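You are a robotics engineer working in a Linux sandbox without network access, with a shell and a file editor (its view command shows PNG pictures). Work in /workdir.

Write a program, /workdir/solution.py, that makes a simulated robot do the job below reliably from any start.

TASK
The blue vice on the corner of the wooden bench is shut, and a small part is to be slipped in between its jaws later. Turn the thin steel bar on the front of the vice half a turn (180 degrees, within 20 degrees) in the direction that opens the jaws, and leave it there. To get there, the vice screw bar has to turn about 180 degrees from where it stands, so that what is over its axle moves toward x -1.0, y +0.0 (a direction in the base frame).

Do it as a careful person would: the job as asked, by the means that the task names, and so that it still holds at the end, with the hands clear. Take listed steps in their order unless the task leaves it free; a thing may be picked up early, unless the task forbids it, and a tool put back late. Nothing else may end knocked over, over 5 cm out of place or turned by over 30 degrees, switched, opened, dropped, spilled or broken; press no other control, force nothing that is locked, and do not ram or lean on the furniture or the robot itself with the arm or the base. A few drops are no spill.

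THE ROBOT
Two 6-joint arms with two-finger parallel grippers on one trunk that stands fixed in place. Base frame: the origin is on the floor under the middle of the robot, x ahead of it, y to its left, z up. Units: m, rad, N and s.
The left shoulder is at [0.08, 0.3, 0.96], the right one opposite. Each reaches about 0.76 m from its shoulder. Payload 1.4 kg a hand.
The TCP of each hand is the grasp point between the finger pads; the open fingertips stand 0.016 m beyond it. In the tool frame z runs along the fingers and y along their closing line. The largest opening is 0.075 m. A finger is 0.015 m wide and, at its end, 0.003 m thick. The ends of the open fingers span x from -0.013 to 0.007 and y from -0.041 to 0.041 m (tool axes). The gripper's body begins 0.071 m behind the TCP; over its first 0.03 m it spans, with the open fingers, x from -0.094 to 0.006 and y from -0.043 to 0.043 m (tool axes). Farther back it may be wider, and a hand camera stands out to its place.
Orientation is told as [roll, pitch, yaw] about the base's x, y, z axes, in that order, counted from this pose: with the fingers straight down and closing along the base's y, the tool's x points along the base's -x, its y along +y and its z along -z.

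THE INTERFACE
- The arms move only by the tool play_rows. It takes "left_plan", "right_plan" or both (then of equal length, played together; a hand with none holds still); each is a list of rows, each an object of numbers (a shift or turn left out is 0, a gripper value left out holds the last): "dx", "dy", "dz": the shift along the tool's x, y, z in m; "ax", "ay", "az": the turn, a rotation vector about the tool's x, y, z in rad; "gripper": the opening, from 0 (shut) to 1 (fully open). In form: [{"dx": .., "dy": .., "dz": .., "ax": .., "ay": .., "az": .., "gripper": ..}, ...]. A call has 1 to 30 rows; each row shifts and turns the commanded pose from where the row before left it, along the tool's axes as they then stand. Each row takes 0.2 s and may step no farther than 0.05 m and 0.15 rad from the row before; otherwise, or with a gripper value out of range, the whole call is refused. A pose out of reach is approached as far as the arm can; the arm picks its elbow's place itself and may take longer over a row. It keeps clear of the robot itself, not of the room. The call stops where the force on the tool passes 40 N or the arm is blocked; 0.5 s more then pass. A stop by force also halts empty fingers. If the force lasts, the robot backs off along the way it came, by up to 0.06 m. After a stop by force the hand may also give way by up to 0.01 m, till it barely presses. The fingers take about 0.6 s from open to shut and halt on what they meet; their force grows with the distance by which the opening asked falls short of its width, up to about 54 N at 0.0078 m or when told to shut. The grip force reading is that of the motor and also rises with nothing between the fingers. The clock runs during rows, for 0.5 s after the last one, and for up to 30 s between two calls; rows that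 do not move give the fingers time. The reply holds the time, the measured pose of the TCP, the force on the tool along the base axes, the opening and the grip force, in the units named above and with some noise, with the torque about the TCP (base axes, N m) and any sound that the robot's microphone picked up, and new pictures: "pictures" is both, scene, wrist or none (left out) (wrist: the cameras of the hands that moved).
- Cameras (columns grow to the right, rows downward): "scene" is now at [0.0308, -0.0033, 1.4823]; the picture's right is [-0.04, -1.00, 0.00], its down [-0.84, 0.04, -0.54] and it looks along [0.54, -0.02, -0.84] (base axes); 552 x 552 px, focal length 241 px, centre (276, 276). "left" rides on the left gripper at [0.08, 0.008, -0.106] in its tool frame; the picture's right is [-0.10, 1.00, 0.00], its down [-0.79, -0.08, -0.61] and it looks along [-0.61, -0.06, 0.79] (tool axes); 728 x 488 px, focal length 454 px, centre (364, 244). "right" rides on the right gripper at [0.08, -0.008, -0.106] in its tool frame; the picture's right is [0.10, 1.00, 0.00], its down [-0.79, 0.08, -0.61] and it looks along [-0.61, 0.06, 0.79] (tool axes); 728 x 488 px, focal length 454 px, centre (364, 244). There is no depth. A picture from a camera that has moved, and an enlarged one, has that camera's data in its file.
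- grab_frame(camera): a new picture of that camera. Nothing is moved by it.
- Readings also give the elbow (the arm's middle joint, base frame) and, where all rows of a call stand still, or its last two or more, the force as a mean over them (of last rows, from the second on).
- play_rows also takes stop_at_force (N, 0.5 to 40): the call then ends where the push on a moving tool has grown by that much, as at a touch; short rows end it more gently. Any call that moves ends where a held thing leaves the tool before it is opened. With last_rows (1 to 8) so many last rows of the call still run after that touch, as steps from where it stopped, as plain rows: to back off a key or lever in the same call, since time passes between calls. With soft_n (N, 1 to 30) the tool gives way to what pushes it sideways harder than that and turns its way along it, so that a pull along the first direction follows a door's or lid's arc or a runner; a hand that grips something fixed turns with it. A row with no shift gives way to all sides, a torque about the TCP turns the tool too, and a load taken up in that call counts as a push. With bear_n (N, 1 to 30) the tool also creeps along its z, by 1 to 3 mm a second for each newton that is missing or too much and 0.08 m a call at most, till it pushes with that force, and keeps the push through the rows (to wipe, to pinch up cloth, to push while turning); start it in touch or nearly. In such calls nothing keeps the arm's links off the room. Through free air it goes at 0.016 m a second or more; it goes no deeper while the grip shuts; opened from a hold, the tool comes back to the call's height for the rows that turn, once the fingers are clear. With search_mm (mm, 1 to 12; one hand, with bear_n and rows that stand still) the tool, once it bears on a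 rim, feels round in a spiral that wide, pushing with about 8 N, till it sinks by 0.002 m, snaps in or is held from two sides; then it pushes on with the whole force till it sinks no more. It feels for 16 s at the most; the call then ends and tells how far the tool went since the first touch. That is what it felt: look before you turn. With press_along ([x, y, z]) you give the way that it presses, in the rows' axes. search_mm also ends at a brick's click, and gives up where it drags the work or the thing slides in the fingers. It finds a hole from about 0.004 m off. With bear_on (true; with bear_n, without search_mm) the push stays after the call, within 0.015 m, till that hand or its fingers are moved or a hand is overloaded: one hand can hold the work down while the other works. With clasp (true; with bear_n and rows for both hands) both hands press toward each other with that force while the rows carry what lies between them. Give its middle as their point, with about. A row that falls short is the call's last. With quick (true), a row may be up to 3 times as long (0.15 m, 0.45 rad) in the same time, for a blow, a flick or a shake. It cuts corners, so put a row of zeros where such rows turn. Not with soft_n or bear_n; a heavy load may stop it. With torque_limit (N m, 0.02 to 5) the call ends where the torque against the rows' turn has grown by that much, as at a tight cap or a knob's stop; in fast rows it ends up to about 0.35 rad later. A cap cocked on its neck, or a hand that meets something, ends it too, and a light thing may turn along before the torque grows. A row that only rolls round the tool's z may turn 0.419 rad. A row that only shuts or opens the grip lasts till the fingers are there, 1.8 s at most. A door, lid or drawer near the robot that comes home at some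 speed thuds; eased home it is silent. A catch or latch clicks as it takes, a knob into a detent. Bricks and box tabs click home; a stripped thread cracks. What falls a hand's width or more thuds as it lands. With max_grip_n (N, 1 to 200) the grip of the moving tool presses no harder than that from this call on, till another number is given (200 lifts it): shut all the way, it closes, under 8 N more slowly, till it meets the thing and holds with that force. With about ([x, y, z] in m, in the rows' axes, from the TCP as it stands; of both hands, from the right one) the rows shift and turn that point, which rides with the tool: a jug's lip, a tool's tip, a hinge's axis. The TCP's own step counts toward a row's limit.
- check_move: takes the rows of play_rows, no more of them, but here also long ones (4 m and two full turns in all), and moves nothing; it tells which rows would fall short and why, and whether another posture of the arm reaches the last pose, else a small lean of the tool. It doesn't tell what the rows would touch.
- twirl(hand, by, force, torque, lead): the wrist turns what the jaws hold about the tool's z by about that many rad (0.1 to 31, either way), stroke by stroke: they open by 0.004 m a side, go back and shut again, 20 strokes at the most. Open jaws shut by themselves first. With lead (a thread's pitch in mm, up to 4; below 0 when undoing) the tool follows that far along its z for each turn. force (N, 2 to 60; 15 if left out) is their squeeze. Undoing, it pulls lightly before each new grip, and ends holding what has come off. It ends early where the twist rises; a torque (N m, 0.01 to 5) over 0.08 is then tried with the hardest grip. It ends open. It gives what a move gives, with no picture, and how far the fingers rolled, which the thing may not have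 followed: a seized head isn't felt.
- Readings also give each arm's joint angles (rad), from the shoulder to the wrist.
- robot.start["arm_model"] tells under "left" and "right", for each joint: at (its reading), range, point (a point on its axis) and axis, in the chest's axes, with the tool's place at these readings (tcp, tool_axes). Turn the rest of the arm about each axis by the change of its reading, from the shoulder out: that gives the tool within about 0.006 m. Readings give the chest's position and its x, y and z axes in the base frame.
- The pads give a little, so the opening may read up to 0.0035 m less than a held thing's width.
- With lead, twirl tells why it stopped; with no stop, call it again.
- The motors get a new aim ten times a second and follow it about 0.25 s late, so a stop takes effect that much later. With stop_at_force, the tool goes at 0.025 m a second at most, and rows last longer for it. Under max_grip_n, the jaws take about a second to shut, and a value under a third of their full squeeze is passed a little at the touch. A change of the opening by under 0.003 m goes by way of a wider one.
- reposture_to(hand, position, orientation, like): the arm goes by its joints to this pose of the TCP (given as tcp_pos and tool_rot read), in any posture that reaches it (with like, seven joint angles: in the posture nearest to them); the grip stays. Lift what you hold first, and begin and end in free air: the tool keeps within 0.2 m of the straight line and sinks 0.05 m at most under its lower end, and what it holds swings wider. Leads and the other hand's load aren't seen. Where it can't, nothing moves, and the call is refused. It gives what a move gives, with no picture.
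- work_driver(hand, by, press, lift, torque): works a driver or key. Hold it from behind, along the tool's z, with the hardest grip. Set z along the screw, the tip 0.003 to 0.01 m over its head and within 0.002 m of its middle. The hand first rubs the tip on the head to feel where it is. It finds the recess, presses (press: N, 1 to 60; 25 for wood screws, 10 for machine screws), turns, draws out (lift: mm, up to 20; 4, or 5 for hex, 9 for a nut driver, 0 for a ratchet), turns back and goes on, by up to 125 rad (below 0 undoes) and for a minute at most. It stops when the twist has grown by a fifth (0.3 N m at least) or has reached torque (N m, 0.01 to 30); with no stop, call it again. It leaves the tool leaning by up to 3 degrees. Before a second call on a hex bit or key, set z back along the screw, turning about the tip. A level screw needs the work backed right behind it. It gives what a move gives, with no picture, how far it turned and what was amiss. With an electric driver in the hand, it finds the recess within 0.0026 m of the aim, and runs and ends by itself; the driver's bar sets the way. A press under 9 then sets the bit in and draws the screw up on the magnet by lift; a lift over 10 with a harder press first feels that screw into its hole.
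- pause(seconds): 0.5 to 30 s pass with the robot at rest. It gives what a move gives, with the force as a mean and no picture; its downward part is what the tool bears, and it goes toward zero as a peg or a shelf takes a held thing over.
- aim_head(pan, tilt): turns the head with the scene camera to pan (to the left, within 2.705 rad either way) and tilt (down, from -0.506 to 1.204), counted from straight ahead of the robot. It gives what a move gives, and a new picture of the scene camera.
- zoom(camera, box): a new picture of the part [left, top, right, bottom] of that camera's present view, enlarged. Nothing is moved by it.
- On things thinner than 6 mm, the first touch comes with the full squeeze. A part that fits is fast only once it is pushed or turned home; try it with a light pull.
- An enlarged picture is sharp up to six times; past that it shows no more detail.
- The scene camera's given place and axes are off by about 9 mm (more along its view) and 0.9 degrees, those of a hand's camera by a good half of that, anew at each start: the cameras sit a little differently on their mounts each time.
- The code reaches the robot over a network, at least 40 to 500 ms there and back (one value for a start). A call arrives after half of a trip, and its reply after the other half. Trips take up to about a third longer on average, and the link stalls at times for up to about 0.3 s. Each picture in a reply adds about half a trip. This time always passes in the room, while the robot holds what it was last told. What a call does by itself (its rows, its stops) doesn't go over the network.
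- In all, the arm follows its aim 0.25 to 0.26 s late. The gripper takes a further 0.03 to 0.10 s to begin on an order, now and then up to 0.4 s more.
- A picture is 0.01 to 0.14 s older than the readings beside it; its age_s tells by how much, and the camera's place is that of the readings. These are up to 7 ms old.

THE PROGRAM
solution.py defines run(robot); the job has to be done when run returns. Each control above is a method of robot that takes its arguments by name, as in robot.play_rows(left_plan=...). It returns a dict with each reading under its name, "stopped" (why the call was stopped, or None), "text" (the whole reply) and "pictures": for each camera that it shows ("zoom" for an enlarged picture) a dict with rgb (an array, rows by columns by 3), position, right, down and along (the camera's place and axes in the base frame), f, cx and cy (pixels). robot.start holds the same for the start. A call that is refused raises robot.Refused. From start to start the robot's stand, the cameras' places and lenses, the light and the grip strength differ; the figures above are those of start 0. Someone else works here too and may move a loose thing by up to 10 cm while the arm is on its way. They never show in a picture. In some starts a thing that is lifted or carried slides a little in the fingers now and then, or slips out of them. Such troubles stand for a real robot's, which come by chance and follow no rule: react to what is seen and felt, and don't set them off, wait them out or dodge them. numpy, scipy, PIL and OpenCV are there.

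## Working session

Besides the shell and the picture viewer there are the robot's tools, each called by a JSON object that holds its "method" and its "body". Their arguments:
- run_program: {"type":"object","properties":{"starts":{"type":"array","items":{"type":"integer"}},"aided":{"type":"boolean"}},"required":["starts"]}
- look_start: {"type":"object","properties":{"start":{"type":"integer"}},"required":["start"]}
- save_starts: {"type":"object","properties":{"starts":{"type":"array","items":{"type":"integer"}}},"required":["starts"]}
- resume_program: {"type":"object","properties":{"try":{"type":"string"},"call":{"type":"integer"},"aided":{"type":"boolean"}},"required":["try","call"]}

Start 0 reads:
time_s: 0.0
left_tcp_pos: [0.3053, 0.2988, 0.8861]
left_tool_rot: [-0.002, 0.002, -0.01]
left_force: [-0.2, -0.2, 0.5]
left_ft_torque: [-0.02, 0.0, -0.02]
left_grip_width: 0.075
left_finger_force: 0.1
left_joint angles: [0.005, 0.136, 0.0, 2.061, 0.944, 1.569, -0.005]
left_elbow: [0.1163, 0.2988, 1.2221]
right_tcp_pos: [0.3974, -0.3024, 0.8844]
right_tool_rot: [-0.005, -0.002, 0.002]
right_force: [-0.8, 0.7, -0.3]
right_ft_torque: [-0.03, -0.02, -0.03]
right_grip_width: 0.0749
right_finger_force: 0.0
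right_joint angles: [-0.003, 0.468, 0.0, 1.628, 1.044, 1.576, -0.005]
right_elbow: [0.197, -0.2998, 1.1958]
chest position: [-0.0001, -0.0, 0.96]
chest axes: [[1.0, 0.0, 0.0], [0.0, 1.0, 0.0], [0.0, 0.0, 1.0]]
head pan, tilt: [-0.042, 0.997]
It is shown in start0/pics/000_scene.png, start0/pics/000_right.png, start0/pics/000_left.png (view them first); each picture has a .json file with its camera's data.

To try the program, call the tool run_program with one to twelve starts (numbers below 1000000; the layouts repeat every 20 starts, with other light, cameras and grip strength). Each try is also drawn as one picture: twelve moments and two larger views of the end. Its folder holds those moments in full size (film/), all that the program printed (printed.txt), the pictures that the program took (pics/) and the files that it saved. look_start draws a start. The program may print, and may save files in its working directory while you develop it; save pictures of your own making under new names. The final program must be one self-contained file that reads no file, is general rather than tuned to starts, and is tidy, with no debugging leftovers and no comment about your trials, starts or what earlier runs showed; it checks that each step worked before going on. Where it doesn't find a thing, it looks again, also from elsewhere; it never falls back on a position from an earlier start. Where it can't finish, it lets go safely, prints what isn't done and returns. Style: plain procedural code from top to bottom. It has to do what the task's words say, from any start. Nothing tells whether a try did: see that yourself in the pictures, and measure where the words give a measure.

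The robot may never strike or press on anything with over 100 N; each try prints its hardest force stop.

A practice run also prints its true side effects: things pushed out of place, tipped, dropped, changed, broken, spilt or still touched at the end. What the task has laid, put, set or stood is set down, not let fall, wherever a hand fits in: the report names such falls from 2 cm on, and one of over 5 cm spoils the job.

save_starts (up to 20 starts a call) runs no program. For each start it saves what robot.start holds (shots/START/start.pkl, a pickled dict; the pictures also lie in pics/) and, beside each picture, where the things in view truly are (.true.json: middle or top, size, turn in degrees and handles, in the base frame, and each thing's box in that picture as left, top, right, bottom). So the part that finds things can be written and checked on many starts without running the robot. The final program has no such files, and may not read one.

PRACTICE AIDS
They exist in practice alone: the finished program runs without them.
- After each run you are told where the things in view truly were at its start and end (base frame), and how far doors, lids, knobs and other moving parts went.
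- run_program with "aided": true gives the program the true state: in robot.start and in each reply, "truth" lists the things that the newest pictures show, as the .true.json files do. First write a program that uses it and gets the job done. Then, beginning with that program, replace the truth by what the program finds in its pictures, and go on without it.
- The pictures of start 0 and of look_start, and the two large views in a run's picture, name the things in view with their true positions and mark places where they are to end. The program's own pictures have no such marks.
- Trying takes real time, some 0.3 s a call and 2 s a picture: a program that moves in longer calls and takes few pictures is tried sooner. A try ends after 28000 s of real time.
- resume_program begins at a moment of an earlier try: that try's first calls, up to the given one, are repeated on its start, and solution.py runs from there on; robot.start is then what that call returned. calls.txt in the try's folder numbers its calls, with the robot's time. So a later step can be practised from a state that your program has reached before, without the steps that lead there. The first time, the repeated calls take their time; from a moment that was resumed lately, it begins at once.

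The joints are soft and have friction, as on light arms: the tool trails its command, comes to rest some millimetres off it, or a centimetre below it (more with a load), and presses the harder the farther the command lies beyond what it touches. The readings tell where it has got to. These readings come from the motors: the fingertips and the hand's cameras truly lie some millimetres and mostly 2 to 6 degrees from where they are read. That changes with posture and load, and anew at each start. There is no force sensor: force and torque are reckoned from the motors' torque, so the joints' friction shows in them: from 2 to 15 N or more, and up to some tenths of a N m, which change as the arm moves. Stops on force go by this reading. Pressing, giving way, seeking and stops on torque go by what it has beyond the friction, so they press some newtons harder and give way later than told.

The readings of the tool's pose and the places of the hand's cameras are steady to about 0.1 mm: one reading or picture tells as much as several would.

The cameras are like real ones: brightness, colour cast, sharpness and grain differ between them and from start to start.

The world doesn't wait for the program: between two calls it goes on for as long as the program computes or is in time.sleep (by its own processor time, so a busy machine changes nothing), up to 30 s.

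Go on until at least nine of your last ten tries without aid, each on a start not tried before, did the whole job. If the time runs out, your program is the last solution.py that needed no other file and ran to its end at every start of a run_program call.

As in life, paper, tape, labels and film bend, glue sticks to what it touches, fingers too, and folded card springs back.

```bash
cd /workdir; ls -laR . | head -50; for f in start0/pics/*.json; do echo $f; cat $f; echo; done
```

```text
.:
total 16
drwxr-xr-x  4 agent agent 4096 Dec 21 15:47 .
drwxr-xr-x 22 root  root  4096 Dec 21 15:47 ..
drwxr-xr-x  2 agent agent 4096 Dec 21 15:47 pics
drwxr-xr-x  3 agent agent 4096 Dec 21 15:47 start0

./pics:
total 8
drwxr-xr-x 2 agent agent 4096 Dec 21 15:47 .
drwxr-xr-x 4 agent agent 4096 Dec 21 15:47 ..

./start0:
total 12
drwxr-xr-x 3 agent agent 4096 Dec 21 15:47 .
drwxr-xr-x 4 agent agent 4096 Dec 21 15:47 ..
drwxr-xr-x 2 agent agent 4096 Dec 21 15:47 pics

./start0/pics:
total 1216
drwxr-xr-x 2 agent agent   4096 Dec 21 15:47 .
drwxr-xr-x 3 agent agent   4096 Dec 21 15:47 ..
-rw-r--r-- 1 agent agent    199 Jan  1  1970 000_left.json
-rw-r--r-- 1 agent agent 384041 Jan  1  1970 000_left.png
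-rw-r--r-- 1 agent agent    196 Jan  1  1970 000_right.json
-rw-r--r-- 1 agent agent 402989 Jan  1  1970 000_right.png
-rw-r--r-- 1 agent agent    200 Jan  1  1970 000_scene.json
-rw-r--r-- 1 agent agent 431173 Jan  1  1970 000_scene.png
start0/pics/000_left.json
{"position": [0.2264, 0.3075, 0.9915], "right": [0.1083, 0.9941, -0.0002], "down": [0.7875, -0.0856, 0.6104], "along": [0.6068, -0.0663, -0.792], "f": 453.5, "cx": 364.0, "cy": 244.0, "age_s": 0.026}
start0/pics/000_right.json
{"position": [0.3191, -0.3099, 0.99], "right": [-0.0979, 0.9952, -0.0044], "down": [0.7863, 0.08, 0.6127], "along": [0.6101, 0.0565, -0.7903], "f": 453.5, "cx": 364.0, "cy": 244.0, "age_s": 0.024}
start0/pics/000_scene.json
{"position": [0.0308, -0.0033, 1.4823], "right": [-0.0421, -0.9991, 0.0], "down": [-0.8388, 0.0353, -0.5433], "along": [0.5428, -0.0229, -0.8395], "f": 241.0, "cx": 276.0, "cy": 276.0, "age_s": 0.021}
```

View /workdir/start0/pics/000_scene.png

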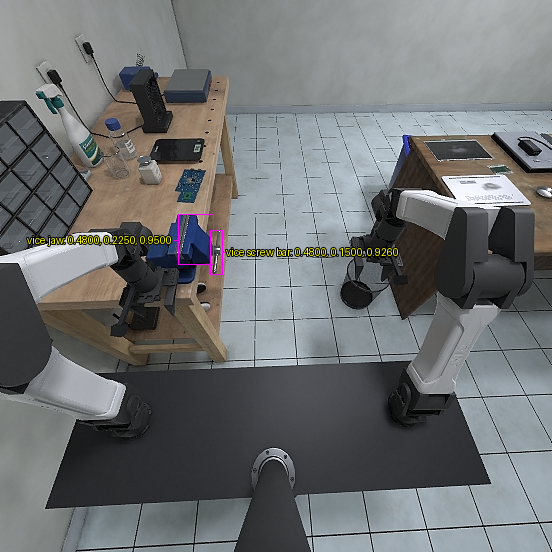

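View /workdir/start0/pics/000_right.png

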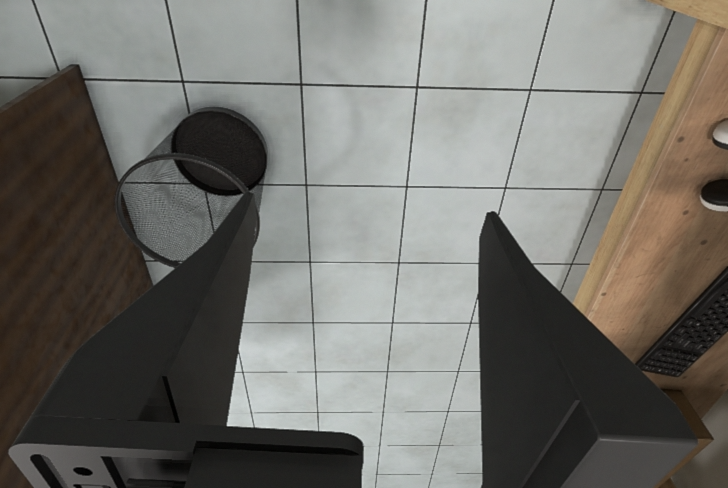

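View /workdir/start0/pics/000_left.png

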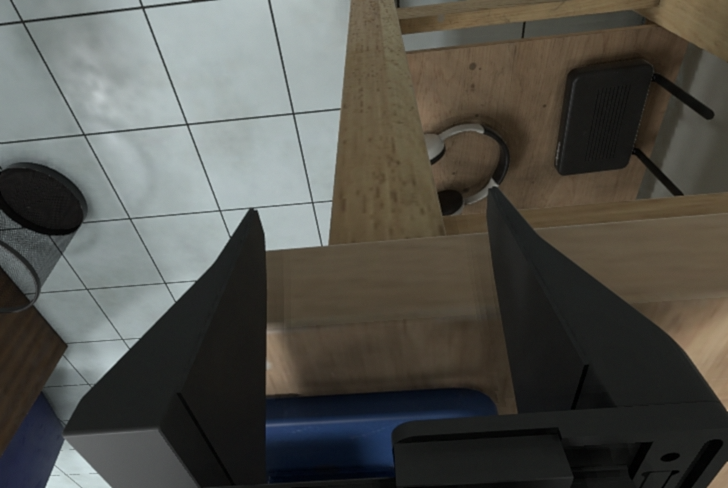

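{"method": "save_starts", "body": {"starts": [0,1,2,3,4,5,6,7,8,9,10,11,12,13,14,15,16,17,18,19]}}

```text
shots/0: start.pkl, pics/000_scene.true.json, pics/000_right.true.json, pics/000_left.true.json
shots/1: start.pkl, pics/000_scene.true.json, pics/000_right.true.json, pics/000_left.true.json
shots/2: start.pkl, pics/000_scene.true.json, pics/000_right.true.json, pics/000_left.true.json
shots/3: start.pkl, pics/000_scene.true.json, pics/000_right.true.json, pics/000_left.true.json
shots/4: start.pkl, pics/000_scene.true.json, pics/000_right.true.json, pics/000_left.true.json
shots/5: start.pkl, pics/000_scene.true.json, pics/000_right.true.json, pics/000_left.true.json
shots/6: start.pkl, pics/000_scene.true.json, pics/000_right.true.json, pics/000_left.true.json
shots/7: start.pkl, pics/000_scene.true.json, pics/000_right.true.json, pics/000_left.true.json
shots/8: start.pkl, pics/000_scene.true.json, pics/000_right.true.json, pics/000_left.true.json
shots/9: start.pkl, pics/000_scene.true.json, pics/000_right.true.json, pics/000_left.true.json
shots/10: start.pkl, pics/000_scene.true.json, pics/000_right.true.json, pics/000_left.true.json
shots/11: start.pkl, pics/000_scene.true.json, pics/000_right.true.json, pics/000_left.true.json
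shots/12: start.pkl, pics/000_scene.true.json, pics/000_right.true.json, pics/000_left.true.json
shots/13: start.pkl, pics/000_scene.true.json, pics/000_right.true.json, pics/000_left.true.json
shots/14: start.pkl, pics/000_scene.true.json, pics/000_right.true.json, pics/000_left.true.json
shots/15: start.pkl, pics/000_scene.true.json, pics/000_right.true.json, pics/000_left.true.json
shots/16: start.pkl, pics/000_scene.true.json, pics/000_right.true.json, pics/000_left.true.json
shots/17: start.pkl, pics/000_scene.true.json, pics/000_right.true.json, pics/000_left.true.json
shots/18: start.pkl, pics/000_scene.true.json, pics/000_right.true.json, pics/000_left.true.json
shots/19: start.pkl, pics/000_scene.true.json, pics/000_right.true.json, pics/000_left.true.json
```

{"method": "look_start", "body": {"start": 1}}

```text
time_s: 0.0
left_tcp_pos: [0.3053, 0.3023, 0.8848]
left_tool_rot: [0.003, 0.0, 0.0]
left_force: [0.4, 0.0, -0.5]
left_ft_torque: [0.04, 0.0, -0.05]
left_grip_width: 0.0752
left_finger_force: 0.0
left_joint angles: [-0.005, 0.138, 0.0, 2.065, 0.937, 1.574, -0.005]
left_elbow: [0.1156, 0.2986, 1.2224]
right_tcp_pos: [0.3958, -0.3002, 0.8843]
right_tool_rot: [-0.007, 0.007, 0.009]
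right_force: [0.0, 0.2, -0.1]
right_ft_torque: [-0.02, 0.0, 0.0]
right_grip_width: 0.0751
right_finger_force: 0.1
right_joint angles: [0.003, 0.468, 0.0, 1.628, 1.051, 1.578, -0.005]
right_elbow: [0.1953, -0.2968, 1.1976]
chest position: [0.0001, 0.0001, 0.9601]
chest axes: [[1.0, 0.0, 0.0], [0.0, 1.0, 0.0], [0.0, 0.0, 1.0]]
head pan, tilt: [-0.141, 0.845]
pictures: runs/002_start1/pics/000_scene.png, runs/002_start1/pics/000_right.png, runs/002_start1/pics/000_left.png
```

```bash
cd /workdir; ls -R shots/0; cat shots/0/pics/*.true.json; python3 -c "
import pickle,json
import numpy as np
np.set_printoptions(precision=4,suppress=True)
s=pickle.load(open('shots/0/start.pkl','rb'))
for k,v in s.items():
    if k=='pictures':
        for c,p in v.items():
            print(c,{a:(b if a!='rgb' else b.shape) for a,b in p.items()})
    else: print(k,v)
for i in range(20):
    s=pickle.load(open(f'shots/{i}/start.pkl','rb'))
    t=json.load(open(f'shots/{i}/pics/000_scene.true.json'))
    print(i,s['left_tcp_pos'],s['right_tcp_pos'],s.get('head pan, tilt'),t)
"; nproc; free -g
```

```text
shots/0:
pics
start.pkl

shots/0/pics:
000_left.json
000_left.png
000_left.true.json
000_right.json
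000_right.png
000_right.true.json
000_scene.json
000_scene.png
000_scene.true.json
{"time_s": 0.0, "things": [{"name": "vice screw bar", "centre": [0.48, 0.15, 0.926], "handles": [[0.48, 0.148, 0.926]], "moves": "turns", "axis": [0.0, -1.0, 0.0], "pivot": [0.48, 0.166, 0.926], "now": -0.0, "shut_open": [0.0, 200.0]}, {"name": "vice jaw", "centre": [0.48, 0.225, 0.95], "moves": "slides", "axis": [0.0, -1.0, 0.0], "now": -0.0, "shut_open": [0.0, 0.08]}]}{"time_s": 0.0, "things": [{"name": "vice screw bar", "centre": [0.48, 0.15, 0.926], "handles": [[0.48, 0.148, 0.926]], "moves": "turns", "axis": [0.0, -1.0, 0.0], "pivot": [0.48, 0.166, 0.926], "now": -0.0, "shut_open": [0.0, 200.0]}, {"name": "vice jaw", "centre": [0.48, 0.225, 0.95], "moves": "slides", "axis": [0.0, -1.0, 0.0], "now": -0.0, "shut_open": [0.0, 0.08]}]}{"time_s": 0.0, "things": [{"name": "vice screw bar", "centre": [0.48, 0.15, 0.926], "handles": [[0.48, 0.148, 0.926]], "moves": "turns", "axis": [0.0, -1.0, 0.0], "pivot": [0.48, 0.166, 0.926], "now": -0.0, "shut_open": [0.0, 200.0], "box": [210, 230, 222, 274]}, {"name": "vice jaw", "centre": [0.48, 0.225, 0.95], "moves": "slides", "axis": [0.0, -1.0, 0.0], "now": -0.0, "shut_open": [0.0, 0.08], "box": [178, 214, 213, 264]}]}stopped None
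text time_s: 0.0
left_tcp_pos: [0.3053, 0.2988, 0.8861]
left_tool_rot: [-0.002, 0.002, -0.01]
left_force: [-0.2, -0.2, 0.5]
left_ft_torque: [-0.02, 0.0, -0.02]
left_grip_width: 0.075
left_finger_force: 0.1
left_joint angles: [0.005, 0.136, 0.0, 2.061, 0.944, 1.569, -0.005]
left_elbow: [0.1163, 0.2988, 1.2221]
right_tcp_pos: [0.3974, -0.3024, 0.8844]
right_tool_rot: [-0.005, -0.002, 0.002]
right_force: [-0.8, 0.7, -0.3]
right_ft_torque: [-0.03, -0.02, -0.03]
right_grip_width: 0.0749
right_finger_force: 0.0
right_joint angles: [-0.003, 0.468, 0.0, 1.628, 1.044, 1.576, -0.005]
right_elbow: [0.197, -0.2998, 1.1958]
chest position: [-0.0001, -0.0, 0.96]
chest axes: [[1.0, 0.0, 0.0], [0.0, 1.0, 0.0], [0.0, 0.0, 1.0]]
head pan, tilt: [-0.042, 0.997]
time_s 0.0
left_tcp_pos [0.3053, 0.2988, 0.8861]
left_tool_rot [-0.002, 0.002, -0.01]
left_force [-0.2, -0.2, 0.5]
left_ft_torque [-0.02, 0.0, -0.02]
left_grip_width 0.075
left_finger_force 0.1
left_joint angles [0.005, 0.136, 0.0, 2.061, 0.944, 1.569, -0.005]
left_elbow [0.1163, 0.2988, 1.2221]
right_tcp_pos [0.3974, -0.3024, 0.8844]
right_tool_rot [-0.005, -0.002, 0.002]
right_force [-0.8, 0.7, -0.3]
right_ft_torque [-0.03, -0.02, -0.03]
right_grip_width 0.0749
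right_finger_force 0.0
right_joint angles [-0.003, 0.468, 0.0, 1.628, 1.044, 1.576, -0.005]
right_elbow [0.197, -0.2998, 1.1958]
chest position [-0.0001, -0.0, 0.96]
chest axes [[1.0, 0.0, 0.0], [0.0, 1.0, 0.0], [0.0, 0.0, 1.0]]
head pan, tilt [-0.042, 0.997]
scene {'position': array([ 0.0308, -0.0033,  1.4823]), 'right': array([-0.0421, -0.9991,  0.    ]), 'down': array([-0.8388,  0.0353, -0.5433]), 'along': array([ 0.5428, -0.0229, -0.8395]), 'f': 241.0, 'cx': 276.0, 'cy': 276.0, 'age_s': 0.021, 'rgb': (552, 552, 3)}
right {'position': array([ 0.3191, -0.3099,  0.99  ]), 'right': array([-0.0979,  0.9952, -0.0044]), 'down': array([0.7863, 0.08  , 0.6127]), 'along': array([ 0.6101,  0.0565, -0.7903]), 'f': 453.5, 'cx': 364.0, 'cy': 244.0, 'age_s': 0.024, 'rgb': (488, 728, 3)}
left {'position': array([0.2264, 0.3075, 0.9915]), 'right': array([ 0.1083,  0.9941, -0.0002]), 'down': array([ 0.7875, -0.0856,  0.6104]), 'along': array([ 0.6068, -0.0663, -0.792 ]), 'f': 453.5, 'cx': 364.0, 'cy': 244.0, 'age_s': 0.026, 'rgb': (488, 728, 3)}
arm_model {'left': {'at': [0.00559, 0.13666, 0.0, 2.06141, 0.94457, 1.56923, -0.00454], 'range': [[-2.58309, 3.01942], [-1.53589, 2.05949], [0.0, 0.0], [0.03491, 3.05433], [-1.53589, 1.53589], [0.03491, 3.10669], [-2.05949, 2.05949]], 'point': [[0.06, 0.3, -0.0409], [0.08, 0.2999, 0.0], [0.08, 0.2999, 0.0], [0.1159, 0.2997, 0.2615], [0.3495, 0.2984, 0.1664], [0.389, 0.2982, 0.0923], [0.3494, 0.2983, 0.0571]], 'axis': [[0.0, 0.0, -1.0], [0.0055, 1.0, 0.0], [0.0, 0.0, 0.0], [0.0055, 1.0, 0.0], [0.0055, 1.0, 0.0], [1.0, -0.0055, -0.0009], [0.0009, 0.0016, 1.0]], 'slides': [False, False, False, False, False, False, False], 'tcp': [0.3053, 0.2986, -0.0739], 'tool_axes': [[-1.0, 0.0101, 0.0009], [0.0101, 0.9999, -0.0017], [-0.0009, -0.0016, -1.0]]},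 'right': {'at': [-0.00401, 0.46705, 0.0, 1.62874, 1.04371, 1.57656, -0.00506], 'range': [[-2.58309, 3.01942], [-1.53589, 2.05949], [0.0, 0.0], [0.03491, 3.05433], [-1.53589, 1.53589], [0.03491, 3.10669], [-2.05949, 2.05949]], 'point': [[0.06, -0.3, -0.0409], [0.08, -0.3001, 0.0], [0.08, -0.3001, 0.0], [0.1989, -0.3005, 0.2357], [0.4409, -0.3015, 0.1648], [0.4806, -0.3017, 0.0909], [0.4412, -0.3017, 0.0555]], 'axis': [[0.0, 0.0, 1.0], [0.004, 1.0, 0.0], [0.0, 0.0, 0.0], [0.004, 1.0, 0.0], [0.004, 1.0, 0.0], [-1.0, 0.004, -0.002], [0.0019, -0.0057, -1.0]], 'slides': [False, False, False, False, False, False, False], 'tcp': [0.3974, -0.3025, -0.0755], 'tool_axes': [[-1.0, -0.0011, -0.0019], [-0.0011, 1.0, -0.0057], [0.0019, -0.0057, -1.0]]}}
0 [0.3053, 0.2988, 0.8861] [0.3974, -0.3024, 0.8844] [-0.042, 0.997] {'time_s': 0.0, 'things': [{'name': 'vice screw bar', 'centre': [0.48, 0.15, 0.926], 'handles': [[0.48, 0.148, 0.926]], 'moves': 'turns', 'axis': [0.0, -1.0, 0.0], 'pivot': [0.48, 0.166, 0.926], 'now': -0.0, 'shut_open': [0.0, 200.0], 'box': [210, 230, 222, 274]}, {'name': 'vice jaw', 'centre': [0.48, 0.225, 0.95], 'moves': 'slides', 'axis': [0.0, -1.0, 0.0], 'now': -0.0, 'shut_open': [0.0, 0.08], 'box': [178, 214, 213, 264]}]}
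1 [0.3053, 0.3023, 0.8848] [0.3958, -0.3002, 0.8843] [-0.141, 0.845] {'time_s': 0.0, 'things': [{'name': 'vice screw bar', 'centre': [0.53, 0.05, 0.926], 'handles': [[0.53, 0.048, 0.926]], 'moves': 'turns', 'axis': [0.0, -1.0, 0.0], 'pivot': [0.53, 0.066, 0.926], 'now': -0.0, 'shut_open': [0.0, 200.0], 'box': [224, 261, 235, 304]}, {'name': 'vice jaw', 'centre': [0.53, 0.125, 0.95], 'moves': 'slides', 'axis': [0.0, -1.0, 0.0], 'now': -0.0, 'shut_open': [0.0, 0.08], 'box': [159, 247, 225, 296]}, {'name': 'spare wireless card', 'centre': [0.534, 0.611, 0.966], 'size': [0.022, 0.03, 0.002], 'yaw': -180.0, 'tilt': 0, 'foot_top_z': [0.965, 0.967], 'box': [11, 289, 24, 296]}, {'name': 'bottom left parts cabinet drawer', 'centre': [0.534, 0.635, 0.909], 'handles': [[0.534, 0.552, 0.924]], 'moves': 'slides', 'axis': [0.0, -1.0, 0.0], 'now': 0.0, 'shut_open': [0.0, 0.125], 'box': [40, 283, 53, 294]}, {'name': 'memory module', 'centre': [0.534, 0.601, 1.039], 'size': [0.07, 0.03, 0.002], 'yaw': 178.0, 'tilt': 0, 'foot_top_z': [1.038, 1.04], 'box': [0, 264, 12, 279]}, {'name': 'third left parts cabinet drawer', 'centre': [0.534, 0.635, 0.982], 'handles': [[0.534, 0.552, 0.997]], 'moves': 'slides', 'axis': [0.0, -1.0, 0.0], 'now': 0.0, 'shut_open': [0.0, 0.125], 'box': [9, 266, 43, 303]}, {'name': 'second left parts cabinet drawer', 'centre': [0.534, 0.635, 1.055], 'handles': [[0.534, 0.552, 1.07]], 'moves': 'slides', 'axis': [0.0, -1.0, 0.0], 'now': 0.0, 'shut_open': [0.0, 0.125], 'box': [0, 243, 24, 287]}]}
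2 [0.2366, 0.4629, 1.0348] [0.3972, -0.3007, 0.8847] [0.049, 0.874] {'time_s': 0.0, 'things': [{'name': 'vice screw bar', 'centre': [0.43, 0.1, 0.926], 'handles': [[0.43, 0.098, 0.926]], 'moves': 'turns', 'axis': [0.0, -1.0, 0.0], 'pivot': [0.43, 0.116, 0.926], 'now': -0.0, 'shut_open': [0.0, 200.0], 'box': [245, 274, 256, 321]}, {'name': 'memory module', 'centre': [0.434, 0.651, 1.039], 'size': [0.07, 0.03, 0.002], 'yaw': 178.0, 'tilt': 0, 'foot_top_z': [1.038, 1.04], 'box': [40, 253, 56, 264]}, {'name': 'second left parts cabinet drawer', 'centre': [0.434, 0.685, 1.055], 'handles': [[0.434, 0.602, 1.07]], 'moves': 'slides', 'axis': [0.0, -1.0, 0.0], 'now': 0.0, 'shut_open': [0.0, 0.125], 'box': [41, 235, 65, 270]}, {'name': 'third left parts cabinet drawer', 'centre': [0.434, 0.685, 0.982], 'handles': [[0.434, 0.602, 0.997]], 'moves': 'slides', 'axis': [0.0, -1.0, 0.0], 'now': 0.0, 'shut_open': [0.0, 0.125], 'box': [58, 255, 83, 277]}, {'name': 'top left parts cabinet drawer', 'centre': [0.434, 0.685, 1.128], 'handles': [[0.434, 0.602, 1.143]], 'moves': 'slides', 'axis': [0.0, -1.0, 0.0], 'now': 0.0, 'shut_open': [0.0, 0.125], 'box': [17, 212, 47, 237]}, {'name': 'bottom left parts cabinet drawer', 'centre': [0.434, 0.685, 0.909], 'handles': [[0.434, 0.602, 0.924]], 'moves': 'slides', 'axis': [0.0, -1.0, 0.0], 'now': 0.0, 'shut_open': [0.0, 0.125], 'box': [74, 273, 91, 303]}, {'name': 'memory module', 'centre': [0.531, 0.651, 1.039], 'size': [0.07, 0.03, 0.002], 'yaw': 180.0, 'tilt': 0, 'foot_top_z': [1.038, 1.04], 'box': [59, 230, 76, 245]}, {'name': 'vice jaw', 'centre': [0.43, 0.175, 0.95], 'moves': 'slides', 'axis': [0.0, -1.0, 0.0], 'now': -0.0, 'shut_open': [0.0, 0.08], 'box': [182, 259, 247, 309]}, {'name': 'second second parts cabinet drawer', 'centre': [0.532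, 0.685, 1.055], 'handles': [[0.532, 0.602, 1.07]], 'moves': 'slides', 'axis': [0.0, -1.0, 0.0], 'now': 0.0, 'shut_open': [0.0, 0.125], 'box': [53, 214, 85, 249]}, {'name': 'third second parts cabinet drawer', 'centre': [0.532, 0.685, 0.982], 'handles': [[0.532, 0.602, 0.997]], 'moves': 'slides', 'axis': [0.0, -1.0, 0.0], 'now': 0.0, 'shut_open': [0.0, 0.125], 'box': [73, 234, 99, 267]}, {'name': 'laptop hard disk', 'centre': [0.532, 0.687, 0.968], 'size': [0.1, 0.07, 0.007], 'yaw': 90.0, 'tilt': 0, 'foot_top_z': [0.965, 0.972], 'box': [71, 246, 90, 262]}, {'name': 'top second parts cabinet drawer', 'centre': [0.532, 0.685, 1.128], 'handles': [[0.532, 0.602, 1.143]], 'moves': 'slides', 'axis': [0.0, -1.0, 0.0], 'now': 0.0, 'shut_open': [0.0, 0.125], 'box': [30, 190, 70, 229]}, {'name': 'bottom second parts cabinet drawer', 'centre': [0.532, 0.685, 0.909], 'handles': [[0.532, 0.602, 0.924]], 'moves': 'slides', 'axis': [0.0, -1.0, 0.0], 'now': 0.0, 'shut_open': [0.0, 0.125], 'box': [87, 250, 111, 281]}]}
3 [0.3055, 0.3005, 0.8865] [0.397, -0.2994, 0.8842] [0.084, 1.005] {'time_s': 0.0, 'things': [{'name': 'vice screw bar', 'centre': [0.48, 0.1, 0.926], 'handles': [[0.48, 0.098, 0.926]], 'moves': 'turns', 'axis': [0.0, -1.0, 0.0], 'pivot': [0.48, 0.116, 0.926], 'now': -0.0, 'shut_open': [0.0, 200.0], 'box': [257, 225, 268, 265]}, {'name': 'vice jaw', 'centre': [0.48, 0.175, 0.95], 'moves': 'slides', 'axis': [0.0, -1.0, 0.0], 'now': -0.0, 'shut_open': [0.0, 0.08], 'box': [200, 208, 259, 255]}, {'name': 'spare wireless card', 'centre': [0.484, 0.661, 0.966], 'size': [0.022, 0.03, 0.002], 'yaw': -180.0, 'tilt': 0, 'foot_top_z': [0.965, 0.967], 'box': [83, 221, 94, 226]}, {'name': 'memory module', 'centre': [0.484, 0.651, 1.039], 'size': [0.07, 0.03, 0.002], 'yaw': 178.0, 'tilt':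 0, 'foot_top_z': [1.038, 1.04], 'box': [67, 198, 85, 213]}, {'name': 'third left parts cabinet drawer', 'centre': [0.484, 0.685, 0.982], 'handles': [[0.484, 0.602, 0.997]], 'moves': 'slides', 'axis': [0.0, -1.0, 0.0], 'now': 0.0, 'shut_open': [0.0, 0.125], 'box': [81, 202, 109, 228]}]}
4 [0.3028, 0.2985, 0.8915] [0.3982, -0.3028, 0.8844] [0.082, 0.963] {'time_s': 0.0, 'things': [{'name': 'vice screw bar', 'centre': [0.48, 0.15, 0.926], 'handles': [[0.48, 0.148, 0.926]], 'moves': 'turns', 'axis': [0.0, -1.0, 0.0], 'pivot': [0.48, 0.166, 0.926], 'now': -0.0, 'shut_open': [0.0, 200.0], 'box': [238, 240, 249, 280]}, {'name': 'vice jaw', 'centre': [0.48, 0.225, 0.95], 'moves': 'slides', 'axis': [0.0, -1.0, 0.0], 'now': -0.0, 'shut_open': [0.0, 0.08], 'box': [182, 224, 241, 270]}]}
5 [0.3084, 0.2983, 0.8848] [0.3968, -0.2999, 0.8842] [0.236, 1.052] {'time_s': 0.0, 'things': [{'name': 'vice screw bar', 'centre': [0.53, 0.05, 0.926], 'handles': [[0.53, 0.048, 0.926]], 'moves': 'turns', 'axis': [0.0, -1.0, 0.0], 'pivot': [0.53, 0.066, 0.926], 'now': -0.0, 'shut_open': [0.0, 200.0], 'box': [292, 217, 302, 251]}, {'name': 'vice jaw', 'centre': [0.53, 0.125, 0.95], 'moves': 'slides', 'axis': [0.0, -1.0, 0.0], 'now': -0.0, 'shut_open': [0.0, 0.08], 'box': [242, 199, 294, 243]}, {'name': 'memory module', 'centre': [0.534, 0.601, 1.039], 'size': [0.07, 0.03, 0.002], 'yaw': 178.0, 'tilt': 0, 'foot_top_z': [1.038, 1.04], 'box': [137, 174, 149, 185]}, {'name': 'third left parts cabinet drawer', 'centre': [0.534, 0.635, 0.982], 'handles': [[0.534, 0.552, 0.997]], 'moves': 'slides', 'axis': [0.0, -1.0, 0.0], 'now': 0.0, 'shut_open': [0.0, 0.125], 'box': [146, 179, 166, 201]}, {'name': 'second left parts cabinet drawer', 'centre': [0.534, 0.635, 1.055], 'handles': [[0.534, 0.552, 1.07]], 'moves':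 'slides', 'axis': [0.0, -1.0, 0.0], 'now': 0.0, 'shut_open': [0.0, 0.125], 'box': [134, 159, 157, 192]}]}
6 [0.2367, 0.4626, 1.0345] [0.3977, -0.3025, 0.8846] [-0.049, 0.798] {'time_s': 0.0, 'things': [{'name': 'vice screw bar', 'centre': [0.43, 0.1, 0.926], 'handles': [[0.43, 0.098, 0.926]], 'moves': 'turns', 'axis': [0.0, -1.0, 0.0], 'pivot': [0.43, 0.116, 0.926], 'now': -0.0, 'shut_open': [0.0, 200.0], 'box': [231, 297, 242, 342]}, {'name': 'memory module', 'centre': [0.434, 0.651, 1.039], 'size': [0.07, 0.03, 0.002], 'yaw': 178.0, 'tilt': 0, 'foot_top_z': [1.038, 1.04], 'box': [19, 295, 42, 313]}, {'name': 'second left parts cabinet drawer', 'centre': [0.434, 0.685, 1.055], 'handles': [[0.434, 0.602, 1.07]], 'moves': 'slides', 'axis': [0.0, -1.0, 0.0], 'now': 0.0, 'shut_open': [0.0, 0.125], 'box': [16, 280, 52, 315]}, {'name': 'third left parts cabinet drawer', 'centre': [0.434, 0.685, 0.982], 'handles': [[0.434, 0.602, 0.997]], 'moves': 'slides', 'axis': [0.0, -1.0, 0.0], 'now': 0.0, 'shut_open': [0.0, 0.125], 'box': [43, 297, 69, 319]}, {'name': 'top left parts cabinet drawer', 'centre': [0.434, 0.685, 1.128], 'handles': [[0.434, 0.602, 1.143]], 'moves': 'slides', 'axis': [0.0, -1.0, 0.0], 'now': 0.0, 'shut_open': [0.0, 0.125], 'box': [0, 258, 32, 290]}, {'name': 'bottom left parts cabinet drawer', 'centre': [0.434, 0.685, 0.909], 'handles': [[0.434, 0.602, 0.924]], 'moves': 'slides', 'axis': [0.0, -1.0, 0.0], 'now': 0.0, 'shut_open': [0.0, 0.125], 'box': [67, 311, 82, 320]}, {'name': 'memory module', 'centre': [0.531, 0.651, 1.039], 'size': [0.07, 0.03, 0.002], 'yaw': 180.0, 'tilt': 0, 'foot_top_z': [1.038, 1.04], 'box': [46, 271, 63, 285]}, {'name': 'vice jaw', 'centre': [0.43, 0.175, 0.95], 'moves': 'slides', 'axis': [0.0, -1.0, 0.0], 'now': -0.0, 'shut_open':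 [0.0, 0.08], 'box': [171, 285, 233, 332]}, {'name': 'second second parts cabinet drawer', 'centre': [0.532, 0.685, 1.055], 'handles': [[0.532, 0.602, 1.07]], 'moves': 'slides', 'axis': [0.0, -1.0, 0.0], 'now': 0.0, 'shut_open': [0.0, 0.125], 'box': [38, 256, 72, 291]}, {'name': 'third second parts cabinet drawer', 'centre': [0.532, 0.685, 0.982], 'handles': [[0.532, 0.602, 0.997]], 'moves': 'slides', 'axis': [0.0, -1.0, 0.0], 'now': 0.0, 'shut_open': [0.0, 0.125], 'box': [57, 273, 86, 306]}, {'name': 'laptop hard disk', 'centre': [0.532, 0.687, 0.968], 'size': [0.1, 0.07, 0.007], 'yaw': 90.0, 'tilt': 0, 'foot_top_z': [0.965, 0.972], 'box': [58, 286, 75, 302]}, {'name': 'top second parts cabinet drawer', 'centre': [0.532, 0.685, 1.128], 'handles': [[0.532, 0.602, 1.143]], 'moves': 'slides', 'axis': [0.0, -1.0, 0.0], 'now': 0.0, 'shut_open': [0.0, 0.125], 'box': [15, 236, 56, 273]}, {'name': 'bottom second parts cabinet drawer', 'centre': [0.532, 0.685, 0.909], 'handles': [[0.532, 0.602, 0.924]], 'moves': 'slides', 'axis': [0.0, -1.0, 0.0], 'now': 0.0, 'shut_open': [0.0, 0.125], 'box': [74, 288, 99, 318]}, {'name': 'solid state drive', 'centre': [0.628, 0.676, 1.039], 'size': [0.022, 0.08, 0.002], 'yaw': -180.0, 'tilt': 0, 'foot_top_z': [1.038, 1.04], 'box': [64, 256, 76, 261]}]}
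< truncated lines 67-69 >
...7, 240, 95, 254]}, {'name': 'third left parts cabinet drawer', 'centre': [0.534, 0.635, 0.982], 'handles': [[0.534, 0.552, 0.997]], 'moves': 'slides', 'axis': [0.0, -1.0, 0.0], 'now': 0.0, 'shut_open': [0.0, 0.125], 'box': [86, 247, 114, 281]}, {'name': 'second left parts cabinet drawer', 'centre': [0.534, 0.635, 1.055], 'handles': [[0.534, 0.552, 1.07]], 'moves': 'slides', 'axis': [0.0, -1.0, 0.0], 'now': 0.0, 'shut_open': [0.0, 0.125], 'box': [73, 223, 105, 262]}]}
10 [0.2369, 0.4623, 1.0342] [0.397, -0.2996, 0.8843] [0.162, 0.915] {'time_s': 0.0, 'things': [{'name': 'vice screw bar', 'centre': [0.43, 0.1, 0.926], 'handles': [[0.43, 0.098, 0.926]], 'moves': 'turns', 'axis': [0.0, -1.0, 0.0], 'pivot': [0.43, 0.116, 0.926], 'now': -0.0, 'shut_open': [0.0, 200.0], 'box': [262, 261, 274, 305]}, {'name': 'memory module', 'centre': [0.434, 0.651, 1.039], 'size': [0.07, 0.03, 0.002], 'yaw': 178.0, 'tilt': 0, 'foot_top_z': [1.038, 1.04], 'box': [75, 225, 93, 239]}, {'name': 'second left parts cabinet drawer', 'centre': [0.434, 0.685, 1.055], 'handles': [[0.434, 0.602, 1.07]], 'moves': 'slides', 'axis': [0.0, -1.0, 0.0], 'now': 0.0, 'shut_open': [0.0, 0.125], 'box': [73, 209, 102, 242]}, {'name': 'third left parts cabinet drawer', 'centre': [0.434, 0.685, 0.982], 'handles': [[0.434, 0.602, 0.997]], 'moves': 'slides', 'axis': [0.0, -1.0, 0.0], 'now': 0.0, 'shut_open': [0.0, 0.125], 'box': [92, 230, 115, 252]}, {'name': 'top left parts cabinet drawer', 'centre': [0.434, 0.685, 1.128], 'handles': [[0.434, 0.602, 1.143]], 'moves': 'slides', 'axis': [0.0, -1.0, 0.0], 'now': 0.0, 'shut_open': [0.0, 0.125], 'box': [56, 185, 84, 216]}, {'name': 'bottom left parts cabinet drawer', 'centre': [0.434, 0.685, 0.909], 'handles': [[0.434, 0.602, 0.924]], 'moves':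 'slides', 'axis': [0.0, -1.0, 0.0], 'now': 0.0, 'shut_open': [0.0, 0.125], 'box': [113, 247, 125, 256]}, {'name': 'memory module', 'centre': [0.531, 0.651, 1.039], 'size': [0.07, 0.03, 0.002], 'yaw': 180.0, 'tilt': 0, 'foot_top_z': [1.038, 1.04], 'box': [96, 205, 111, 219]}, {'name': 'vice jaw', 'centre': [0.43, 0.175, 0.95], 'moves': 'slides', 'axis': [0.0, -1.0, 0.0], 'now': -0.0, 'shut_open': [0.0, 0.08], 'box': [204, 244, 265, 293]}, {'name': 'second second parts cabinet drawer', 'centre': [0.532, 0.685, 1.055], 'handles': [[0.532, 0.602, 1.07]], 'moves': 'slides', 'axis': [0.0, -1.0, 0.0], 'now': 0.0, 'shut_open': [0.0, 0.125], 'box': [91, 189, 119, 224]}, {'name': 'third second parts cabinet drawer', 'centre': [0.532, 0.685, 0.982], 'handles': [[0.532, 0.602, 0.997]], 'moves': 'slides', 'axis': [0.0, -1.0, 0.0], 'now': 0.0, 'shut_open': [0.0, 0.125], 'box': [106, 210, 131, 241]}, {'name': 'laptop hard disk', 'centre': [0.532, 0.687, 0.968], 'size': [0.1, 0.07, 0.007], 'yaw': 90.0, 'tilt': 0, 'foot_top_z': [0.965, 0.972], 'box': [107, 222, 123, 236]}, {'name': 'top second parts cabinet drawer', 'centre': [0.532, 0.685, 1.128], 'handles': [[0.532, 0.602, 1.143]], 'moves': 'slides', 'axis': [0.0, -1.0, 0.0], 'now': 0.0, 'shut_open': [0.0, 0.125], 'box': [72, 166, 107, 203]}, {'name': 'bottom second parts cabinet drawer', 'centre': [0.532, 0.685, 0.909], 'handles': [[0.532, 0.602, 0.924]], 'moves': 'slides', 'axis': [0.0, -1.0, 0.0], 'now': 0.0, 'shut_open': [0.0, 0.125], 'box': [120, 227, 142, 256]}]}
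11 [0.3075, 0.3027, 0.8853] [0.3981, -0.3028, 0.8847] [0.068, 0.97] {'time_s': 0.0, 'things': [{'name': 'vice screw bar', 'centre': [0.48, 0.1, 0.926], 'handles': [[0.48, 0.098, 0.926]], 'moves': 'turns', 'axis': [0.0, -1.0, 0.0], 'pivot': [0.48, 0.116, 0.926], 'now': -0.0, 'shut_open': [0.0, 200.0], 'box': [248, 242, 259, 283]}, {'name': 'vice jaw', 'centre': [0.48, 0.175, 0.95], 'moves': 'slides', 'axis': [0.0, -1.0, 0.0], 'now': -0.0, 'shut_open': [0.0, 0.08], 'box': [191, 225, 251, 272]}, {'name': 'memory module', 'centre': [0.484, 0.651, 1.039], 'size': [0.07, 0.03, 0.002], 'yaw': 178.0, 'tilt': 0, 'foot_top_z': [1.038, 1.04], 'box': [53, 214, 71, 230]}, {'name': 'third left parts cabinet drawer', 'centre': [0.484, 0.685, 0.982], 'handles': [[0.484, 0.602, 0.997]], 'moves': 'slides', 'axis': [0.0, -1.0, 0.0], 'now': 0.0, 'shut_open': [0.0, 0.125], 'box': [67, 217, 98, 241]}]}
12 [0.3044, 0.302, 0.8848] [0.3973, -0.3001, 0.8846] [0.246, 0.799] {'time_s': 0.0, 'things': [{'name': 'vice screw bar', 'centre': [0.53, 0.05, 0.926], 'handles': [[0.53, 0.048, 0.926]], 'moves': 'turns', 'axis': [0.0, -1.0, 0.0], 'pivot': [0.53, 0.066, 0.926], 'now': -0.0, 'shut_open': [0.0, 200.0], 'box': [303, 277, 317, 325]}, {'name': 'vice jaw', 'centre': [0.53, 0.125, 0.95], 'moves': 'slides', 'axis': [0.0, -1.0, 0.0], 'now': -0.0, 'shut_open': [0.0, 0.08], 'box': [236, 254, 307, 312]}, {'name': 'bottom left parts cabinet drawer', 'centre': [0.534, 0.635, 0.909], 'handles': [[0.534, 0.552, 0.924]], 'moves': 'slides', 'axis': [0.0, -1.0, 0.0], 'now': 0.0, 'shut_open': [0.0, 0.125], 'box': [123, 250, 147, 269]}, {'name': 'memory module', 'centre': [0.534, 0.601, 1.039], 'size': [0.07, 0.03, 0.002], 'yaw': 178.0, 'tilt': 0, 'foot_top_z': [1.038, 1.04], 'box': [102, 223, 119, 237]}, {'name':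 'third left parts cabinet drawer', 'centre': [0.534, 0.635, 0.982], 'handles': [[0.534, 0.552, 0.997]], 'moves': 'slides', 'axis': [0.0, -1.0, 0.0], 'now': 0.0, 'shut_open': [0.0, 0.125], 'box': [112, 230, 138, 266]}, {'name': 'second left parts cabinet drawer', 'centre': [0.534, 0.635, 1.055], 'handles': [[0.534, 0.552, 1.07]], 'moves': 'slides', 'axis': [0.0, -1.0, 0.0], 'now': 0.0, 'shut_open': [0.0, 0.125], 'box': [99, 206, 130, 244]}]}
13 [0.2365, 0.4629, 1.0343] [0.3985, -0.3032, 0.8845] [0.066, 0.822] {'time_s': 0.0, 'things': [{'name': 'vice screw bar', 'centre': [0.43, 0.1, 0.926], 'handles': [[0.43, 0.098, 0.926]], 'moves': 'turns', 'axis': [0.0, -1.0, 0.0], 'pivot': [0.43, 0.116, 0.926], 'now': -0.0, 'shut_open': [0.0, 200.0], 'box': [236, 289, 250, 346]}, {'name': 'memory module', 'centre': [0.434, 0.651, 1.039], 'size': [0.07, 0.03, 0.002], 'yaw': 178.0, 'tilt': 0, 'foot_top_z': [1.038, 1.04], 'box': [0, 259, 13, 272]}, {'name': 'second left parts cabinet drawer', 'centre': [0.434, 0.685, 1.055], 'handles': [[0.434, 0.602, 1.07]], 'moves': 'slides', 'axis': [0.0, -1.0, 0.0], 'now': 0.0, 'shut_open': [0.0, 0.125], 'box': [0, 239, 25, 282]}, {'name': 'third left parts cabinet drawer', 'centre': [0.434, 0.685, 0.982], 'handles': [[0.434, 0.602, 0.997]], 'moves': 'slides', 'axis': [0.0, -1.0, 0.0], 'now': 0.0, 'shut_open': [0.0, 0.125], 'box': [13, 263, 44, 291]}, {'name': 'bottom left parts cabinet drawer', 'centre': [0.434, 0.685, 0.909], 'handles': [[0.434, 0.602, 0.924]], 'moves': 'slides', 'axis': [0.0, -1.0, 0.0], 'now': 0.0, 'shut_open': [0.0, 0.125], 'box': [39, 284, 58, 296]}, {'name': 'memory module', 'centre': [0.531, 0.651, 1.039], 'size': [0.07, 0.03, 0.002], 'yaw': 180.0, 'tilt': 0, 'foot_top_z': [1.038, 1.04], 'box': [17, 233, 39, 249]}, {'name':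 'vice jaw', 'centre': [0.43, 0.175, 0.95], 'moves': 'slides', 'axis': [0.0, -1.0, 0.0], 'now': -0.0, 'shut_open': [0.0, 0.08], 'box': [161, 271, 239, 331]}, {'name': 'second second parts cabinet drawer', 'centre': [0.532, 0.685, 1.055], 'handles': [[0.532, 0.602, 1.07]], 'moves': 'slides', 'axis': [0.0, -1.0, 0.0], 'now': 0.0, 'shut_open': [0.0, 0.125], 'box': [10, 213, 50, 256]}, {'name': 'third second parts cabinet drawer', 'centre': [0.532, 0.685, 0.982], 'handles': [[0.532, 0.602, 0.997]], 'moves': 'slides', 'axis': [0.0, -1.0, 0.0], 'now': 0.0, 'shut_open': [0.0, 0.125], 'box': [32, 237, 66, 277]}, {'name': 'laptop hard disk', 'centre': [0.532, 0.687, 0.968], 'size': [0.1, 0.07, 0.007], 'yaw': 90.0, 'tilt': 0, 'foot_top_z': [0.965, 0.972], 'box': [31, 252, 55, 270]}, {'name': 'top second parts cabinet drawer', 'centre': [0.532, 0.685, 1.128], 'handles': [[0.532, 0.602, 1.143]], 'moves': 'slides', 'axis': [0.0, -1.0, 0.0], 'now': 0.0, 'shut_open': [0.0, 0.125], 'box': [0, 186, 33, 232]}, {'name': 'bottom second parts cabinet drawer', 'centre': [0.532, 0.685, 0.909], 'handles': [[0.532, 0.602, 0.924]], 'moves': 'slides', 'axis': [0.0, -1.0, 0.0], 'now': 0.0, 'shut_open': [0.0, 0.125], 'box': [49, 258, 79, 294]}, {'name': 'solid state drive', 'centre': [0.628, 0.676, 1.039], 'size': [0.022, 0.08, 0.002], 'yaw': -180.0, 'tilt': 0, 'foot_top_z': [1.038, 1.04], 'box': [42, 216, 56, 222]}]}
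14 [0.3054, 0.2996, 0.8849] [0.3966, -0.2998, 0.8845] [-0.131, 0.963] {'time_s': 0.0, 'things': [{'name': 'vice screw bar', 'centre': [0.48, 0.1, 0.926], 'handles': [[0.48, 0.098, 0.926]], 'moves': 'turns', 'axis': [0.0, -1.0, 0.0], 'pivot': [0.48, 0.116, 0.926], 'now': -0.0, 'shut_open': [0.0, 200.0], 'box': [220, 250, 231, 291]}, {'name': 'vice jaw', 'centre': [0.48, 0.175, 0.95], 'moves': 'slides', 'axis': [0.0, -1.0, 0.0], 'now': -0.0, 'shut_open': [0.0, 0.08], 'box': [162, 239, 222, 283]}, {'name': 'spare wireless card', 'centre': [0.484, 0.661, 0.966], 'size': [0.022, 0.03, 0.002], 'yaw': -180.0, 'tilt': 0, 'foot_top_z': [0.965, 0.967], 'box': [25, 279, 38, 285]}, {'name': 'memory module', 'centre': [0.484, 0.651, 1.039], 'size': [0.07, 0.03, 0.002], 'yaw': 178.0, 'tilt': 0, 'foot_top_z': [1.038, 1.04], 'box': [2, 256, 23, 274]}, {'name': 'third left parts cabinet drawer', 'centre': [0.484, 0.685, 0.982], 'handles': [[0.484, 0.602, 0.997]], 'moves': 'slides', 'axis': [0.0, -1.0, 0.0], 'now': 0.0, 'shut_open': [0.0, 0.125], 'box': [22, 257, 56, 288]}]}
15 [0.3075, 0.3004, 0.8848] [0.3966, -0.3032, 0.8842] [-0.141, 0.855] {'time_s': 0.0, 'things': [{'name': 'vice screw bar', 'centre': [0.48, 0.1, 0.926], 'handles': [[0.48, 0.098, 0.926]], 'moves': 'turns', 'axis': [0.0, -1.0, 0.0], 'pivot': [0.48, 0.116, 0.926], 'now': -0.0, 'shut_open': [0.0, 200.0], 'box': [207, 273, 219, 322]}, {'name': 'vice jaw', 'centre': [0.48, 0.175, 0.95], 'moves': 'slides', 'axis': [0.0, -1.0, 0.0], 'now': -0.0, 'shut_open': [0.0, 0.08], 'box': [136, 260, 209, 312]}, {'name': 'third left parts cabinet drawer', 'centre': [0.484, 0.685, 0.982], 'handles': [[0.484, 0.602, 0.997]], 'moves': 'slides', 'axis': [0.0, -1.0, 0.0], 'now': 0.0, 'shut_open': [0.0, 0.125], 'box': [0, 285, 10, 306]}]}
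16 [0.3083, 0.3022, 0.8852] [0.3947, -0.3006, 0.8848] [0.141, 0.749] {'time_s': 0.0, 'things': [{'name': 'vice screw bar', 'centre': [0.48, 0.1, 0.926], 'handles': [[0.48, 0.098, 0.926]], 'moves': 'turns', 'axis': [0.0, -1.0, 0.0], 'pivot': [0.48, 0.116, 0.926], 'now': -0.0, 'shut_open': [0.0, 200.0], 'box': [261, 297, 273, 337]}, {'name': 'vice jaw', 'centre': [0.48, 0.175, 0.95], 'moves': 'slides', 'axis': [0.0, -1.0, 0.0], 'now': -0.0, 'shut_open': [0.0, 0.08], 'box': [209, 282, 264, 327]}, {'name': 'memory module', 'centre': [0.484, 0.651, 1.039], 'size': [0.07, 0.03, 0.002], 'yaw': 178.0, 'tilt': 0, 'foot_top_z': [1.038, 1.04], 'box': [96, 265, 113, 279]}, {'name': 'third left parts cabinet drawer', 'centre': [0.484, 0.685, 0.982], 'handles': [[0.484, 0.602, 0.997]], 'moves': 'slides', 'axis': [0.0, -1.0, 0.0], 'now': 0.0, 'shut_open': [0.0, 0.125], 'box': [106, 269, 131, 295]}]}
17 [0.306, 0.3021, 0.8845] [0.3963, -0.303, 0.8843] [0.133, 0.927] {'time_s': 0.0, 'things': [{'name': 'vice screw bar', 'centre': [0.48, 0.1, 0.926], 'handles': [[0.48, 0.098, 0.926]], 'moves': 'turns', 'axis': [0.0, -1.0, 0.0], 'pivot': [0.48, 0.116, 0.926], 'now': -0.0, 'shut_open': [0.0, 200.0], 'box': [263, 252, 274, 289]}, {'name': 'vice jaw', 'centre': [0.48, 0.175, 0.95], 'moves': 'slides', 'axis': [0.0, -1.0, 0.0], 'now': -0.0, 'shut_open': [0.0, 0.08], 'box': [211, 236, 265, 280]}, {'name': 'memory module', 'centre': [0.484, 0.651, 1.039], 'size': [0.07, 0.03, 0.002], 'yaw': 178.0, 'tilt': 0, 'foot_top_z': [1.038, 1.04], 'box': [95, 221, 112, 234]}, {'name': 'third left parts cabinet drawer', 'centre': [0.484, 0.685, 0.982], 'handles': [[0.484, 0.602, 0.997]], 'moves': 'slides', 'axis': [0.0, -1.0, 0.0], 'now': 0.0, 'shut_open': [0.0, 0.125], 'box': [106, 224, 131, 248]}]}
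18 [0.3025, 0.3003, 0.8906] [0.3984, -0.2996, 0.8848] [0.398, 0.988] {'time_s': 0.0, 'things': [{'name': 'vice screw bar', 'centre': [0.48, 0.1, 0.926], 'handles': [[0.48, 0.098, 0.926]], 'moves': 'turns', 'axis': [0.0, -1.0, 0.0], 'pivot': [0.48, 0.116, 0.926], 'now': -0.0, 'shut_open': [0.0, 200.0], 'box': [301, 236, 321, 276]}, {'name': 'vice jaw', 'centre': [0.48, 0.175, 0.95], 'moves': 'slides', 'axis': [0.0, -1.0, 0.0], 'now': -0.0, 'shut_open': [0.0, 0.08], 'box': [249, 213, 310, 265]}, {'name': 'memory module', 'centre': [0.484, 0.651, 1.039], 'size': [0.07, 0.03, 0.002], 'yaw': 178.0, 'tilt': 0, 'foot_top_z': [1.038, 1.04], 'box': [141, 169, 155, 182]}, {'name': 'bottom left parts cabinet drawer', 'centre': [0.484, 0.685, 0.909], 'handles': [[0.484, 0.602, 0.924]], 'moves': 'slides', 'axis': [0.0, -1.0, 0.0], 'now': 0.0, 'shut_open': [0.0, 0.125], 'box': [166, 195, 176, 204]}, {'name': 'third left parts cabinet drawer', 'centre': [0.484, 0.685, 0.982], 'handles': [[0.484, 0.602, 0.997]], 'moves': 'slides', 'axis': [0.0, -1.0, 0.0], 'now': 0.0, 'shut_open': [0.0, 0.125], 'box': [149, 176, 173, 204]}]}
19 [0.3085, 0.2979, 0.8851] [0.3973, -0.2998, 0.8844] [-0.045, 0.749] {'time_s': 0.0, 'things': [{'name': 'vice screw bar', 'centre': [0.48, 0.1, 0.926], 'handles': [[0.48, 0.098, 0.926]], 'moves': 'turns', 'axis': [0.0, -1.0, 0.0], 'pivot': [0.48, 0.116, 0.926], 'now': -0.0, 'shut_open': [0.0, 200.0], 'box': [234, 294, 245, 336]}, {'name': 'vice jaw', 'centre': [0.48, 0.175, 0.95], 'moves': 'slides', 'axis': [0.0, -1.0, 0.0], 'now': -0.0, 'shut_open': [0.0, 0.08], 'box': [176, 281, 236, 326]}, {'name': 'spare wireless card', 'centre': [0.484, 0.661, 0.966], 'size': [0.022, 0.03, 0.002], 'yaw': -180.0, 'tilt': 0, 'foot_top_z': [0.965, 0.967], 'box': [49, 311, 61, 317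]}, {'name': 'memory module', 'centre': [0.484, 0.651, 1.039], 'size': [0.07, 0.03, 0.002], 'yaw': 178.0, 'tilt': 0, 'foot_top_z': [1.038, 1.04], 'box': [32, 289, 54, 306]}, {'name': 'third left parts cabinet drawer', 'centre': [0.484, 0.685, 0.982], 'handles': [[0.484, 0.602, 0.997]], 'moves': 'slides', 'axis': [0.0, -1.0, 0.0], 'now': 0.0, 'shut_open': [0.0, 0.125], 'box': [46, 290, 80, 319]}]}
2
               total        used        free      shared  buff/cache   available
Mem:               3           0           3           0           0           3
Swap:              0           0           0
```

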